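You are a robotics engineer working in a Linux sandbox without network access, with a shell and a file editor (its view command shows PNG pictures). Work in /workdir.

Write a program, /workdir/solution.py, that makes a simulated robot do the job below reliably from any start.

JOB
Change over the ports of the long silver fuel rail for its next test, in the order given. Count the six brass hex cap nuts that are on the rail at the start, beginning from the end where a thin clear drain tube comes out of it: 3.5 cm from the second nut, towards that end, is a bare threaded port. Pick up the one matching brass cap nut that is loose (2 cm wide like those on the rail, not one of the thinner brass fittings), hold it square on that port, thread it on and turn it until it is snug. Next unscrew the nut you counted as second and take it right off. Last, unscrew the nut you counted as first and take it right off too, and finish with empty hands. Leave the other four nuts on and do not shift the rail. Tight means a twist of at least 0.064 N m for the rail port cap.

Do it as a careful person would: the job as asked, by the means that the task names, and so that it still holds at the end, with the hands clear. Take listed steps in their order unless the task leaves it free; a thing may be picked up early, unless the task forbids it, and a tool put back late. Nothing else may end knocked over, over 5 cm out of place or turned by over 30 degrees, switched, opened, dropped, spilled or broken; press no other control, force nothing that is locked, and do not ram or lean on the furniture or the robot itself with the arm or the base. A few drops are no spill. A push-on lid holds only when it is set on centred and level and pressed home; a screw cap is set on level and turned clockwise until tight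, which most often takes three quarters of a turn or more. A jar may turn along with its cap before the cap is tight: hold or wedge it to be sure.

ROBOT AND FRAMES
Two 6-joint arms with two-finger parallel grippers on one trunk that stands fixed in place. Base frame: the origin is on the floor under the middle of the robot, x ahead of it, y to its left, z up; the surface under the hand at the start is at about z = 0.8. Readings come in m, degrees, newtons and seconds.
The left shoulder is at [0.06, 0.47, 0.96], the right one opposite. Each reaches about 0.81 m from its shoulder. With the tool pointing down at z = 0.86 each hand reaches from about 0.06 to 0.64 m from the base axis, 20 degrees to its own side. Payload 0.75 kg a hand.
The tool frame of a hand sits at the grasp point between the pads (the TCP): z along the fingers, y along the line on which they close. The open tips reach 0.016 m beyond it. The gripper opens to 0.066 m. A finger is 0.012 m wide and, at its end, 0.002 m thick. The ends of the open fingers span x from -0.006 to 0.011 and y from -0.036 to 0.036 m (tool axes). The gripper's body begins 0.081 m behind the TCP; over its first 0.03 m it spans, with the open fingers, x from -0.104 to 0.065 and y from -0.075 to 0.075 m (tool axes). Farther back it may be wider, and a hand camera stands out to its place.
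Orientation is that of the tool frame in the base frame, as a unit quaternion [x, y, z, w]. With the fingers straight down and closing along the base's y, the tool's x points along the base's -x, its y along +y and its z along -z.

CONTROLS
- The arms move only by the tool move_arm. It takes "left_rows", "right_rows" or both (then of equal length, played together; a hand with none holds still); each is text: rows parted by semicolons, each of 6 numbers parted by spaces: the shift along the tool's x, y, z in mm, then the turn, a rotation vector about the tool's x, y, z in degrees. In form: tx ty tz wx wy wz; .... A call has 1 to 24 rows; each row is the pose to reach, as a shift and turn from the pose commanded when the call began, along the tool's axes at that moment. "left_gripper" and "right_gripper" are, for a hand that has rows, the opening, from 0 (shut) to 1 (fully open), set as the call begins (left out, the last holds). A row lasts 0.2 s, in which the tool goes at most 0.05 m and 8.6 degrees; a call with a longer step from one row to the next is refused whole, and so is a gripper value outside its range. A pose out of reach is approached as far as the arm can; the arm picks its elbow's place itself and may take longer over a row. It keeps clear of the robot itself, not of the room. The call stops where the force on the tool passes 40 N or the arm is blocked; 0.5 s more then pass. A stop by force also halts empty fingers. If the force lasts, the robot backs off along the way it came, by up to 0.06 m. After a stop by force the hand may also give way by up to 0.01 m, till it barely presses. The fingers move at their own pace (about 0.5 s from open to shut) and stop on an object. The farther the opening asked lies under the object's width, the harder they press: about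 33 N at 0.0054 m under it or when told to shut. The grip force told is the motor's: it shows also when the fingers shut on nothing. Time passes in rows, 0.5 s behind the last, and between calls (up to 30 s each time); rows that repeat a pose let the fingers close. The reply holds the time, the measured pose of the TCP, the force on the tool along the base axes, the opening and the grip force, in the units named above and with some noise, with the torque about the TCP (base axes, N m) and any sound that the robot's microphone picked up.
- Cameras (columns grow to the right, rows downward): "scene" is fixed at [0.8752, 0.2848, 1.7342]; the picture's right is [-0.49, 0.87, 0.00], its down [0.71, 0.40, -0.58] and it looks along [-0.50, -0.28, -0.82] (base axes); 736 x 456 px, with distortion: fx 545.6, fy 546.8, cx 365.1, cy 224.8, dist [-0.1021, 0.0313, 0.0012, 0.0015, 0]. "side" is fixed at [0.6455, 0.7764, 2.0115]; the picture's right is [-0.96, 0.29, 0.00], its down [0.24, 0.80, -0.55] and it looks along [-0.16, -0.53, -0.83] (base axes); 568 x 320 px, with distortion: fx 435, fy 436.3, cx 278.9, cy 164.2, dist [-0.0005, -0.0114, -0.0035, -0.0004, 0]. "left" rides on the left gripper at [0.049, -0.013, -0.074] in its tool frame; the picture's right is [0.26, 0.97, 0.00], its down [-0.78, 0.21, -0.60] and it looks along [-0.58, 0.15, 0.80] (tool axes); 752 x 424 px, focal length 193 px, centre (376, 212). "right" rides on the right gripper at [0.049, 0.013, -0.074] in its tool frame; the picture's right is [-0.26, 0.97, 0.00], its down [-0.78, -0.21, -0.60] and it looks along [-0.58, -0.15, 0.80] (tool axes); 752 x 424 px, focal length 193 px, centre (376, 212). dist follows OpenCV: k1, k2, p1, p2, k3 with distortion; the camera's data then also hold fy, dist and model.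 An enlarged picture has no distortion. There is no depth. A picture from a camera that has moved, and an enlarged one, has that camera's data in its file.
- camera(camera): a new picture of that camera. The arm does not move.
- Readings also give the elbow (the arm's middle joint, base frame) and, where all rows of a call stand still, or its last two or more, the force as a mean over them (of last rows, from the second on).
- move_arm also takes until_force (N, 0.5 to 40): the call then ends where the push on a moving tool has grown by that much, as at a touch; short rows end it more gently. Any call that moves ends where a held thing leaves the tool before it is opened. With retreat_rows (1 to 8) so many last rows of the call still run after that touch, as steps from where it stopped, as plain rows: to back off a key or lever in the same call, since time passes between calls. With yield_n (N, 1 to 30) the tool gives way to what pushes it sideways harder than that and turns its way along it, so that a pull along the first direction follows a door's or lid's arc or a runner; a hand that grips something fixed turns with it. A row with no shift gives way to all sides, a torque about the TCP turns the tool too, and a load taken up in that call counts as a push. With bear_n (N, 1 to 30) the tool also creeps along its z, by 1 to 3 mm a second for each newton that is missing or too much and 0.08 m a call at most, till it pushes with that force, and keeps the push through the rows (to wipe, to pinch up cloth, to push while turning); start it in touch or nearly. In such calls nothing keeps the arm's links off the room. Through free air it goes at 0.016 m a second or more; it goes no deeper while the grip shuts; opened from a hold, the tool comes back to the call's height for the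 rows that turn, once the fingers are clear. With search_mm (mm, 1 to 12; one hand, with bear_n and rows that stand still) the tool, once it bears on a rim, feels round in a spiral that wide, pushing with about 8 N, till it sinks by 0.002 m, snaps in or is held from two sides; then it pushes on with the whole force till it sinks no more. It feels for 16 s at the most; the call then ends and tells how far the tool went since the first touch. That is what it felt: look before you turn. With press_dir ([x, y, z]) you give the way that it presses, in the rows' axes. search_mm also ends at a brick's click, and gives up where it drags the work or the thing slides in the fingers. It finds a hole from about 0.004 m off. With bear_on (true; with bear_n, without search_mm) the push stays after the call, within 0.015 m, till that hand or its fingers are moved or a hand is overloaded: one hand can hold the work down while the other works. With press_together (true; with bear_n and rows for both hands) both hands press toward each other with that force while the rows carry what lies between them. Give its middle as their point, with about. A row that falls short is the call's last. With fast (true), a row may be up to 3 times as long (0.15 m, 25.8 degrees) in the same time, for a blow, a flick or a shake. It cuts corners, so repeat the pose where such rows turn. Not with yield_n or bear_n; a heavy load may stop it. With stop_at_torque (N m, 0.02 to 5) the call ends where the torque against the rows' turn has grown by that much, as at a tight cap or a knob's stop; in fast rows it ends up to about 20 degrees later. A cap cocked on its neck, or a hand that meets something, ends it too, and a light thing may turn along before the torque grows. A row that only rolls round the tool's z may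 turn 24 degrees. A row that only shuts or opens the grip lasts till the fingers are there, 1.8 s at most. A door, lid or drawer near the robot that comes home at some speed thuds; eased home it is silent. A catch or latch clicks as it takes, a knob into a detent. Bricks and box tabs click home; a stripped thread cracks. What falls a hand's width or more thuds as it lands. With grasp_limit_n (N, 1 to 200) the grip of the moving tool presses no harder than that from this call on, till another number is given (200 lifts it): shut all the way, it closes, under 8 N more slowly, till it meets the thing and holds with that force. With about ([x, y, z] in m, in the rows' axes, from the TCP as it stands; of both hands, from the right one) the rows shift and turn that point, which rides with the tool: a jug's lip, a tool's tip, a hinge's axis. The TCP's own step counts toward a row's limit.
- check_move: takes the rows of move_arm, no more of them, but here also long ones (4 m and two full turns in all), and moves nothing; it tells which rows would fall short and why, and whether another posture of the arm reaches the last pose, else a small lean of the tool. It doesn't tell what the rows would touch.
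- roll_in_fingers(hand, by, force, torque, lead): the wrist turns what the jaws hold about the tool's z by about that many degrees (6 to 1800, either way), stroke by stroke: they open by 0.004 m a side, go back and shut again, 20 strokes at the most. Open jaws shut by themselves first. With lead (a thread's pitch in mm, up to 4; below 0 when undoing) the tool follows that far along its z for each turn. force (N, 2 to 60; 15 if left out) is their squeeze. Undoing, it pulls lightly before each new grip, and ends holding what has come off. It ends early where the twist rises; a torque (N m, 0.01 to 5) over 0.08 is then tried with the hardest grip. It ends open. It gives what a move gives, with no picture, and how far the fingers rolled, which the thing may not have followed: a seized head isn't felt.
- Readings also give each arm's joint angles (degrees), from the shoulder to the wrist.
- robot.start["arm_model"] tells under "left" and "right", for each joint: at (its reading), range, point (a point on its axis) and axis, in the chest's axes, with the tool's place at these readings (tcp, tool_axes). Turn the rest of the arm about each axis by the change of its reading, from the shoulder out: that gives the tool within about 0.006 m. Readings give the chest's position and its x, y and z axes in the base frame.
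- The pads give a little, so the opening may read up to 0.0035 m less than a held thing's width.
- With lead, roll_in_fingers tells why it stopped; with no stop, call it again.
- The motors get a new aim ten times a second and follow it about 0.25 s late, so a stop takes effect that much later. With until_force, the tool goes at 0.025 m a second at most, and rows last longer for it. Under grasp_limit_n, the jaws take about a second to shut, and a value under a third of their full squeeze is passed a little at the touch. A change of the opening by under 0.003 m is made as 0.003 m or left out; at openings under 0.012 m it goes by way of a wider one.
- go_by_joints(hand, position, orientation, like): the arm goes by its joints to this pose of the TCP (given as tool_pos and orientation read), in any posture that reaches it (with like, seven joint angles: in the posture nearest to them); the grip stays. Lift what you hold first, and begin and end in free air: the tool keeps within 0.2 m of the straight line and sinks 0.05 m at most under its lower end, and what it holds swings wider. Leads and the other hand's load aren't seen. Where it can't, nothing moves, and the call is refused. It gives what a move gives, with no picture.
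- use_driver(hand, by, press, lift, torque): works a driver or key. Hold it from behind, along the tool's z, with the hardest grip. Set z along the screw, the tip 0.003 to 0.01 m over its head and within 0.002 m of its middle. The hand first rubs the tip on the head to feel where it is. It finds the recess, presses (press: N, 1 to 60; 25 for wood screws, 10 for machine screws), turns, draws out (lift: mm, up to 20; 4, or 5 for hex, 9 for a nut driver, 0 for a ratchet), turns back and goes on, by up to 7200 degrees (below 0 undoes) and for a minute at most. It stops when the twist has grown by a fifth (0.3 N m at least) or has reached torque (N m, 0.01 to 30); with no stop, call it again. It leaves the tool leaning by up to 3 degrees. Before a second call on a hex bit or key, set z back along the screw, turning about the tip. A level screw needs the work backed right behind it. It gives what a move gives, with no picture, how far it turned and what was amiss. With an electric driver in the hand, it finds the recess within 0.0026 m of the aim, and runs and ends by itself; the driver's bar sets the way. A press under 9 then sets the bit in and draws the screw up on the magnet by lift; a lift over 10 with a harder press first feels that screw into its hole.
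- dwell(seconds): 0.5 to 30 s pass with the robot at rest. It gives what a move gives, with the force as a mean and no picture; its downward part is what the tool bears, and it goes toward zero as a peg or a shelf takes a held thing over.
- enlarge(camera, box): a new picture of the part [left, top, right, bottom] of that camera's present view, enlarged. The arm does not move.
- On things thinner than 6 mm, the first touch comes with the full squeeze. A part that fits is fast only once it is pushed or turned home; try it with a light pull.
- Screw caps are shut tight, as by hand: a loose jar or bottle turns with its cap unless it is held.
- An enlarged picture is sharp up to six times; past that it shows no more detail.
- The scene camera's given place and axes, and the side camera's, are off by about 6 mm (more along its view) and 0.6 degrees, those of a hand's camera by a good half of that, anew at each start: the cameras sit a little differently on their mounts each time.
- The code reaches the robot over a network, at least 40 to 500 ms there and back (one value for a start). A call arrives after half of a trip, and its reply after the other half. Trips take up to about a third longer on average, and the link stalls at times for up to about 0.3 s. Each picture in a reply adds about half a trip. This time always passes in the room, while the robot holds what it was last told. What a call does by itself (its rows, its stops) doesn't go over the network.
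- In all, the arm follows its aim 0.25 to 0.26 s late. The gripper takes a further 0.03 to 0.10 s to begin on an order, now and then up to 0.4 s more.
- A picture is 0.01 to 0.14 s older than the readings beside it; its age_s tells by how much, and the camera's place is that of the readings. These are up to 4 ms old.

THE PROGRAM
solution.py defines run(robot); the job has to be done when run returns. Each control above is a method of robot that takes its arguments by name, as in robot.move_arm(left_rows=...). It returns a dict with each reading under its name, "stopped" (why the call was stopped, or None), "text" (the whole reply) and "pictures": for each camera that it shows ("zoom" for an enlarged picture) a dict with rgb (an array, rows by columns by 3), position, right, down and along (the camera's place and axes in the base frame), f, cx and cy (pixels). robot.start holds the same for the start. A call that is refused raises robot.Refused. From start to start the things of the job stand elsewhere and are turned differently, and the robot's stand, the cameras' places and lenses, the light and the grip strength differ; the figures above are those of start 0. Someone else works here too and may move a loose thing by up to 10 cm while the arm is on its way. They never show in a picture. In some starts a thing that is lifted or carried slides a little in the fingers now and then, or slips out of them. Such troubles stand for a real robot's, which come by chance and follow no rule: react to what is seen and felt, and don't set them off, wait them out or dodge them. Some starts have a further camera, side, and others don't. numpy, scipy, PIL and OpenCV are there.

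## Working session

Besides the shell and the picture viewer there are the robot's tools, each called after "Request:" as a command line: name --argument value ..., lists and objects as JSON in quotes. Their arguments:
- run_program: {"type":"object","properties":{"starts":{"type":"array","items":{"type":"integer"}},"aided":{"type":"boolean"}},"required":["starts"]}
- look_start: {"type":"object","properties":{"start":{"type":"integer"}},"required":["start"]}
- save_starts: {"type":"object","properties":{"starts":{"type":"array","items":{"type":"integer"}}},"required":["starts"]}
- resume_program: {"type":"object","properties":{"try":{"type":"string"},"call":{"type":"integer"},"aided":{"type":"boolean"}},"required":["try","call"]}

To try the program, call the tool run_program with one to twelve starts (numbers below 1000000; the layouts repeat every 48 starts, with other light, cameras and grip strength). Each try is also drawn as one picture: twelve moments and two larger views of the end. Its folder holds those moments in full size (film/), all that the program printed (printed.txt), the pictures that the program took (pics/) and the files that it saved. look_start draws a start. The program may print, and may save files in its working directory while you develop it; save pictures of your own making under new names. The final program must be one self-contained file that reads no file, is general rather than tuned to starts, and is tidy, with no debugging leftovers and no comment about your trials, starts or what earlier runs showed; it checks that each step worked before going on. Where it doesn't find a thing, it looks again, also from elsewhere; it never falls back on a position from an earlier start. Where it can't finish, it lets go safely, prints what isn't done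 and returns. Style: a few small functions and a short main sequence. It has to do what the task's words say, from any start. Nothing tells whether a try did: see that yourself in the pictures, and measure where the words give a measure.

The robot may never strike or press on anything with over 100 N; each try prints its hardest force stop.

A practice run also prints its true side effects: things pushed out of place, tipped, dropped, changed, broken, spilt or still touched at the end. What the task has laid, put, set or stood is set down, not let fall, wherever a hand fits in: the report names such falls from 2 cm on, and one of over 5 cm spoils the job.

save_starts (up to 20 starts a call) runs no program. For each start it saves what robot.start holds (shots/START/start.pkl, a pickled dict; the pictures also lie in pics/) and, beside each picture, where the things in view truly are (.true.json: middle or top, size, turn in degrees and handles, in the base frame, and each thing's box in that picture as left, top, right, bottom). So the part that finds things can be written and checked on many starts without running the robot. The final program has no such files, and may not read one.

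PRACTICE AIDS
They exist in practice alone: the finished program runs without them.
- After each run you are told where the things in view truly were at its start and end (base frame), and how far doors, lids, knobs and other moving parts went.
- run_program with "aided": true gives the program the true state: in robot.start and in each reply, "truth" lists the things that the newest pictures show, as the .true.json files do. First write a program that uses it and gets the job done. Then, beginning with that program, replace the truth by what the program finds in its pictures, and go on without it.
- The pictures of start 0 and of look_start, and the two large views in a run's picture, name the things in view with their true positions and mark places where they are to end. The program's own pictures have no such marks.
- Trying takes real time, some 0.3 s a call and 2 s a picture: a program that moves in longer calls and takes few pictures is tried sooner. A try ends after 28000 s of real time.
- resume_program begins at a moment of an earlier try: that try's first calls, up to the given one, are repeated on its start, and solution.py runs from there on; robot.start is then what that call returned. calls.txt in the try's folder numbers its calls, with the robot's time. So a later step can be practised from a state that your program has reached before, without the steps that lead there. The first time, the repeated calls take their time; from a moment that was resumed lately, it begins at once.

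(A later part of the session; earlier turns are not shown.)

```bash
cd /workdir; python3 dev/summ.py 024; ls runs/024_start75 | head; awk '$1+0>=366 && $1+0<=400 || (/^(>>|TURN|<<|take)/ && n>=366 && n<=400) {print} $1+0>0{n=$1+0}' runs/024_start75/log.txt | cut -c1-220
```

```text
== 024_start58
  pick_up  @11  25s F27 strain2.8 q>0.72 q<0.19  
  ease_on  @35  20s F31 strain2.9 q>0.65 q<0.00 iters 11 
  tighten  @58 165s F35 strain8.0 q>0.60 q<0.00 l55:72 strokes 13 TURN -739 15.1 0.8 Tz 0.41 w 17.1  Done: cap the bare port tightly.
  take_off @200 154s F27 strain5.1 q>0.70 q<0.00 r35:81 strokes 13 TURN 778 1.6 0.0 Tz -0.11 w 16.3  Done: take off the second nut.
  set_down @326  15s F27 strain7.8 q>0.72 q<0.00  
  take_off @340 123s F29 strain2.8 q>0.76 q<0.00 l30:126 strokes 7 TURN 806 -2.3 0.0 Tz -0.18 w 16.3  Done: take off the first nut.
  set_down @417  23s F20 strain7.5 q>0.76 q<0.00   Done: empty the hands.
== 024_start74
  pick_up  @10  23s F21 strain4.5 q>0.66 q<0.33  
  ease_on  @36  20s F24 strain3.4 q>0.58 q<0.00 iters 13 
  tighten  @63 111s F23 strain3.7 q>0.63 q<0.00 l0:132 strokes 7 TURN -721 19.7 1.4 Tz 0.21 w 17.7  Done: cap the bare port tightly.
  take_off @145 109s F22 strain5.8 q>0.65 q<0.00 l0:132 strokes 7 TURN 838 0.2 0.0 Tz 0.02 w 16.0  Done: take off the second nut.
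  set_down @215  15s F27 strain6.4 q>0.69 q<0.00  
  take_off @230 103s F29 strain3.7 q>0.64 q<0.00 r10:132 strokes 6 TURN 723 -1.7 0.0 Tz -0.07 w 16.0  Done: take off the first nut.
  set_down @291  21s F29 strain8.5 q>0.74 q<0.00   Done: empty the hands.
== 024_start75
  pick_up  @12  28s F22 strain2.6 q>0.73 q<0.30  
  ease_on  @38  56s F27 strain4.6 q>0.72 q<0.00 iters 29 
  tighten  @97 181s F32 strain3.3 q>0.73 q<0.00 l40:66 strokes 13 TURN -735 16.5 1.5 Tz 0.45 w 17.9  Done: cap the bare port tightly.
  take_off @230 184s F28 strain5.0 q>0.68 q<0.00 r35:66 strokes 13 TURN 771 1.6 0.0 Tz -0.1 w 16.4  Done: take off the second nut.
  set_down @366  17s F27 strain12.3 q>0.71 q<0.13   take_off: the right hand lost sight of the nut
  take_off @381 144s F27 strain7.1 q>0.73 q<0.00 l20:132 strokes 7 TURN 814 -0.2 0.0 Tz -0.12 w 16.4  Done: take off the first nut.
  set_down @471  24s F25 strain8.9 q>0.81 q<0.00   Done: empty the hands.
== 024_start76
  pick_up  @11  28s F29 strain2.9 q>0.65 q<0.23  
  ease_on  @43  85s F35 strain3.6 q>0.58 q<0.00 iters 55 
  tighten  @154 152s F35 strain10.4 q>0.64 q<0.00 l50:60 strokes 13 TURN -732 16.6 1.9 Tz 0.45 w 18.2 STOPSTOP Done: cap the bare port tightly.
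  take_off @292 141s F31 strain3.1 q>0.61 q<0.00 r50:66 strokes 13 TURN 764 -0.7 0.0 Tz -0.15 w 16.3  Done: take off the second nut.
  set_down @407  16s F26 strain9.7 q>0.71 q<0.11   take_off: the right hand lost sight of the nut
  take_off @421 135s F32 strain3.8 q>0.69 q<0.00 l20:72 strokes 12 TURN 724 -0.2 0.0 Tz -0.1 w 16.3  Done: take off the first nut.
  set_down @533  19s F30 strain8.6 q>0.77 q<0.00   Done: empty the hands.
== 024_start77
  pick_up  @11  28s F23 strain1.8 q>0.68 q<0.30  
  ease_on  @35  28s F28 strain3.4 q>0.74 q<0.00 iters 13 
  tighten  @62 196s F28 strain3.8 q>0.75 q<0.00 l25:72 strokes 13 TURN -721 13.5 1.7 Tz 0.26 w 18.0  Done: cap the bare port tightly.
  take_off @203 171s F31 strain2.2 q>0.75 q<0.00 l25:42 strokes 14 TURN 738 -18.7 -1.7 Tz 0.0 w 16.3  Done: take off the second nut.
  set_down @326  20s F27 strain6.7 q>0.80 q<0.00  
  take_off @342 129s F30 strain2.8 q>0.67 q<0.00 l0:132 strokes 7 TURN 822 -0.2 0.0 Tz -0.03 w 16.0  Done: take off the first nut.
  set_down @412  25s F20 strain7.2 q>0.73 q<0.00   Done: empty the hands.
== 024_start78
  pick_up  @10  31s F25 strain5.4 q>0.69 q<0.31  
  ease_on  @38  24s F28 strain4.5 q>0.68 q<0.00 iters 12 
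  tighten  @63 173s F30 strain3.8 q>0.68 q<0.00 r35:78 strokes 13 TURN -736 19.7 2.0 Tz 0.41 w 18.6  Done: cap the bare port tightly.
  take_off @193 174s F28 strain3.9 q>0.70 q<0.00 l30:78 strokes 13 TURN 748 -6.7 0.0 Tz -0.09 w 16.2  Done: take off the second nut.
  set_down @309  21s F25 strain8.5 q>0.75 q<0.00  
  take_off @326 127s F26 strain2.7 q>0.64 q<0.00 r10:132 strokes 7 TURN 817 -1.0 0.0 Tz -0.04 w 16.2  Done: take off the first nut.
  set_down @399  24s F22 strain6.7 q>0.70 q<0.00   Done: empty the hands.
== 024_start79
  pick_up  @10  21s F26 strain2.6 q>0.67 q<0.32  
  ease_on  @36  11s F18 strain2.3 q>0.67 q<0.00 iters 8 
  tighten  @53 104s F29 strain4.2 q>0.64 q<0.00 l0:132 strokes 7 TURN -720 20.2 1.8 Tz 0.2 w 18.1  Done: cap the bare port tightly.
  take_off @131 116s F29 strain6.0 q>0.63 q<0.00 l0:132 strokes 7 TURN 834 1.0 0.0 Tz 0.04 w 16.1  Done: take off the second nut.
  set_down @213  15s F21 strain6.7 q>0.73 q<0.00  
  take_off @228 107s F27 strain4.5 q>0.60 q<0.00 r0:132 strokes 7 TURN 837 0.7 0.0 Tz 0.04 w 16.1  Done: take off the first nut.
  set_down @295  20s F29 strain7.5 q>0.61 q<0.00   Done: empty the hands.
== 024_start80
  pick_up  @10  29s F24 strain2.4 q>0.66 q<0.30  
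  ease_on  @38  12s F9 strain1.3 q>0.63 q<0.00 iters 6 
  tighten  @51 127s F30 strain3.8 q>0.64 q<0.00 l10:132 strokes 7 TURN -736 14.2 1.2 Tz 0.31 w 17.5  Done: cap the bare port tightly.
  take_off @136 144s F30 strain5.5 q>0.63 q<0.00 l0:132 strokes 7 TURN 837 0.4 0.0 Tz 0.03 w 16.1  Done: take off the second nut.
  set_down @233  19s F22 strain8.0 q>0.67 q<0.00  
  take_off @249 139s F26 strain5.8 q>0.60 q<0.00 r10:132 strokes 7 TURN 832 -0.4 0.0 Tz -0.04 w 16.3  Done: take off the first nut.
  set_down @330  25s F25 strain7.3 q>0.74 q<0.00   Done: empty the hands.
== 024_start81
  pick_up  @10  30s F26 strain2.6 q>0.68 q<0.34  
  ease_on  @40  20s F30 strain3.5 q>0.55 q<0.00 iters 11 
  tighten  @63 120s F30 strain3.7 q>0.64 q<0.00 l0:132 strokes 7 TURN -720 20.4 1.9 Tz 0.2 w 18.1  Done: cap the bare port tightly.
  take_off @146 121s F27 strain2.6 q>0.66 q<0.00 l0:132 strokes 7 TURN 823 0.6 0.0 Tz 0.01 w 16.2  Done: take off the second nut.
  set_down @221  18s F20 strain7.7 q>0.69 q<0.00  
  take_off @237 128s F25 strain5.7 q>0.62 q<0.00 r0:132 strokes 7 TURN 837 -0.2 0.0 Tz -0.01 w 16.2  Done: take off the first nut.
  set_down @316  23s F23 strain7.7 q>0.64 q<0.00   Done: empty the hands.
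== 024_start82
  pick_up  @11  27s F22 strain3.9 q>0.71 q<0.28  
  ease_on  @35  19s F11 strain2.1 q>0.71 q<0.00 iters 9 
  tighten  @54 187s F32 strain3.5 q>0.74 q<0.00 l25:72 strokes 13 TURN -734 20.7 2.1 Tz 0.25 w 18.4  Done: cap the bare port tightly.
  take_off @188 160s F40 strain3.6 q>0.61 q<0.00 r55:48 strokes 13 TURN 763 -14.2 0.0 Tz -0.21 w 16.2  Done: take off the second nut.
  set_down @309  17s F30 strain7.6 q>0.74 q<0.00  
  take_off @322 130s F31 strain3.1 q>0.58 q<0.00 l0:132 strokes 7 TURN 818 -0.3 0.0 Tz -0.03 w 16.2  Done: take off the first nut.
  set_down @396  25s F22 strain7.9 q>0.66 q<0.00   Done: empty the hands.
== 024_start83
  pick_up  @10  35s F22 strain2.8 q>0.73 q<0.33  
  ease_on  @38  29s F21 strain3.0 q>0.73 q<0.00 iters 13 
  tighten  @65 141s F30 strain3.9 q>0.69 q<0.00 l10:132 strokes 7 TURN -735 9.9 1.2 Tz 0.31 w 17.3  Done: cap the bare port tightly.
  take_off @145 143s F28 strain4.6 q>0.65 q<0.00 l0:132 strokes 7 TURN 829 0.3 0.0 Tz -0.02 w 16.1  Done: take off the second nut.
  set_down @223  23s F26 strain7.9 q>0.65 q<0.00  
  take_off @240 140s F27 strain5.8 q>0.64 q<0.00 r0:132 strokes 7 TURN 832 0.4 0.0 Tz -0.02 w 16.1  Done: take off the first nut.
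  set_down @310  25s F28 strain7.1 q>0.68 q<0.00   Done: empty the hands.
== 024_start94
  pick_up  @19  25s F26 strain3.3 q>0.67 q<0.29  
  ease_on  @49  11s F8 strain0.9 q>0.73 q<0.00 iters 7 
  tighten  @64 141s F34 strain3.3 q>0.71 q<0.00 l20:108 strokes 13 TURN -735 21.7 2.3 Tz 0.09 w 18.6  Done: cap the bare port tightly.
  take_off @188 113s F29 strain2.9 q>0.64 q<0.00 l10:132 strokes 7 TURN 840 -0.2 0.0 Tz -0.01 w 16.3  Done: take off the second nut.
  set_down @261  17s F28 strain7.9 q>0.65 q<0.00  
  take_off @277 112s F30 strain2.8 q>0.60 q<0.00 r0:132 strokes 7 TURN 825 0.5 -0.3 Tz -0.01 w 16.0  Done: take off the first nut.
  set_down @350  20s F29 strain7.8 q>0.70 q<0.00   Done: empty the hands.
calls.txt
film
film.png
log.txt
ov0003.jpg
ov0006.jpg
ov0009.jpg
ov0010.jpg
ov0011.jpg
ov0015.jpg
 366 r t467 [521.9 -44.  994.8] az 76 strain [-1.9 -0.5 -0.7] F [20.4, 15.0, 1.8] Tz -0.12 w 16.4 24.9  
 367 r t468 [371.6 104.  982.3] az 62 strain [ 148.4 -148.5   11.8] F [-3.8, -6.3, 1.7] Tz 0.03 w 16.4 25.0  
 368 r t471 [383.2 130.6 851.6] az 62 strain [ 1.6 -1.4  1.2] F [-11.6, -20.3, 1.7] Tz 0.02 w 16.4 24.4  
 369   fit Nut 0.71 [384.9 133.9 827.6] tilt [2.8 4.5] yaw -28.4 d [-0.3 -0.6 -1.1] tool [10.3  0.1 22. ] ax [-39.   -0.3]
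>> lower []
 370 r t473 [386.1 126.9 836. ] az 61 strain [-0.3  0.1  0.8] F [11.9, 24.1, -5.6] Tz 0.02 w 16.4 24.5  
 371 r t474 [388.1 126.2 833.5] az 61 strain [-2.   0.7 -0.5] F [2.3, 3.6, 4.0] Tz 0.0 w 16.4 24.7  
 372 r t475 [388.  125.9 830.4] az 61 strain [-1.9  1.  -0.4] F [2.7, 4.6, 4.6] Tz 0.04 w 16.4 24.6  
 373 r t477 [388.  125.3 826.8] az 61 strain [-1.9  1.6  0.2] F [-3.7, -8.3, 5.0] Tz -0.01 w 16.4 24.6  
 374 r t478 [388.2 125.8 826.8] az 61 strain [-2.1  1.1 -2.8] F [-2.5, -6.1, 6.6] Tz -0.03 w 16.4 24.9  
 375 r t479 [388.3 126.3 826.8] az 61 strain [-2.2  0.6 -5.8] F [-8.1, -14.6, 9.4] Tz 0.0 w 16.4 24.7  
 376 r t480 [389.  127.5 826.9] az 61 strain [-2.9 -0.6 -8.9] F [1.8, -0.5, 9.4] Tz 0.02 w 16.4 25.0  
 377 r t481 [391.  130.9 836.5] az 61 strain [ -2.   -3.4 -11.6] F [-5.4, -6.4, -4.7] Tz -0.04 w 16.4 24.5  
 378 r t483 [391.5 131.3 837.5] az 61 strain [ -2.5  -3.8 -12.6] F [-1.5, -2.0, -4.0] Tz -0.01 w 25.4 0.1  
 379 r t484 [390.3 127.8 860.6] az 61 strain [-1.3 -0.3 -0.7] F [0.1, 1.1, -8.4] Tz -0.03 w 25.4 0.1  
 380   fit Nut 0.13 [380.5 137.9 809.4] tilt [-0.   0.9] yaw 8.7 d [-13.6   1.5  -3.7] tool [29.5 13.9 42. ] ax [-40.5  -0. ]
take_off: the right hand lost sight of the nut
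>> take_off [0.0]
>> stances [0.0]
<< STANCE [('left', 20, array([-100.,   32.])), ('left', 25, array([-100.,   32.]))]
 381 r t488 [382.  111.2 993.5] az 61 strain [-1.6  0.7 -0.4] F [0.5, 0.4, -7.4] Tz 0.02 w 25.4 0.1  
 382 r t490 [ 353.1 -469.1 1043. ] az 0 strain [ 27.3 581.  -49.9] F [11.1, 1.0, 2.0] Tz -0.05 w 25.4 0.1  
 383 l t491 [ 349.4  469.8 1045.3] az 0 strain [ 4.8 -1.1 -1.9] F [-0.2, 0.1, -0.5] Tz 0.03 w 25.0 0.1  
 384 l t493 [520.9 165.6 991. ] az -33 strain [-166.7  303.1   52.4] F [-15.3, 9.7, -4.5] Tz 0.0 w 25.0 0.1  
>> sight_rail [0.0]
>> spot []
 386   fit Nut 0.73 [535.1 157.8 869.8] tilt [-0.1  0.3] yaw 29.5 d [ 1.2 -0.5 -1.5] tool [ 23.3   1.1 120.1] ax [-18.3   0.3]
>> stances [0.0]
<< STANCE [('left', 20, array([-99.,  33.])), ('left', 25, array([-99.,  33.]))]
 387 l t496 [535.1 159.  928.5] az -33 strain [-1.7  0.6 -2.6] F [3.8, -2.4, 6.3] Tz -0.03 w 25.0 0.0  
 388   fit Nut 0.80 [537.4 156.7 870.7] tilt [-0. -0.] yaw 29.6 d [ 2.5 -1.8  1. ] tool [16.7 -0.6 55.4] ax [-20.  -0.]
 389 l t500 [536.9 159.9 915.7] az -99 strain [-0.9 -0.8 -1.3] F [-22.6, 9.4, -3.3] Tz 0.15 w 25.0 0.1  
 390   fit Nut 0.76 [538.5 156.4 870.8] tilt [-0.2  0.4] yaw -29.8 d [ 1.1 -0.2  0.1] tool [12.4  2.  43.2] ax [-19.8  -0. ]
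 391 l t503 [537.  156.3 917.7] az -56 strain [-0.6  1.1 -1.9] F [21.3, -11.9, -0.9] Tz -0.1 w 25.0 0.1  
 392   fit Nut 0.75 [537.9 156.7 870.1] tilt [-0.1 -0. ] yaw -29.9 d [-0.6  0.3 -0.8] tool [16.1  1.2 44.8] ax [-20.1  -0.4]
 393 l t506 [535.7 157.1 914.3] az -11 strain [-0.2  1.   0.1] F [-15.5, 12.5, -2.0] Tz -0.08 w 25.0 0.1  
 394   fit Nut 0.82 [536.4 156.6 868.6] tilt [ 0.2 -0.1] yaw 29.4 d [-1.5 -0.  -1.4] tool [15.3 -0.3 43. ] ax [-20.7  -0.1]
 395 l t509 [534.6 156.1 915.5] az 33 strain [-0.   0.5 -0.5] F [-17.8, 16.7, -4.0] Tz -0.14 w 25.0 0.0  
 396   fit Nut 0.75 [536.5 155.7 868. ] tilt [0.2 0.3] yaw 29.1 d [ 0.1 -1.  -0.6] tool [14.9 -1.6 45.1] ax [-20.3   0.4]
>> line_up [32.719, 20.0, 0.024]
 397   fit Nut 0.77 [536.4 155.8 868. ] tilt [0.2 0.2] yaw 28.9 d [-0.1  0.1  0. ] tool [14.9 -1.5 45.1] ax [-20.2   0.4]
 398 l t512 [535.2 153.3 890.9] az 33 strain [-0.2  1.9 -1.1] F [4.6, -3.0, 5.2] Tz 0.14 w 25.0 0.0  
>> Wrench.take_hold [1.0, 28.0]
 399 l t513 [535.  153.3 890.4] az 33 strain [-0.   1.9 -0.6] F [4.3, -3.0, 6.3] Tz 0.13 w 25.0 0.1  
 400 l t517 [538.  160.2 892.9] az -61 strain [-1.   0.  -1.1] F [-18.2, 9.9, -1.7] Tz 0.07 w 25.0 0.0  
>> line_up [-60.937, 20.0]
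```

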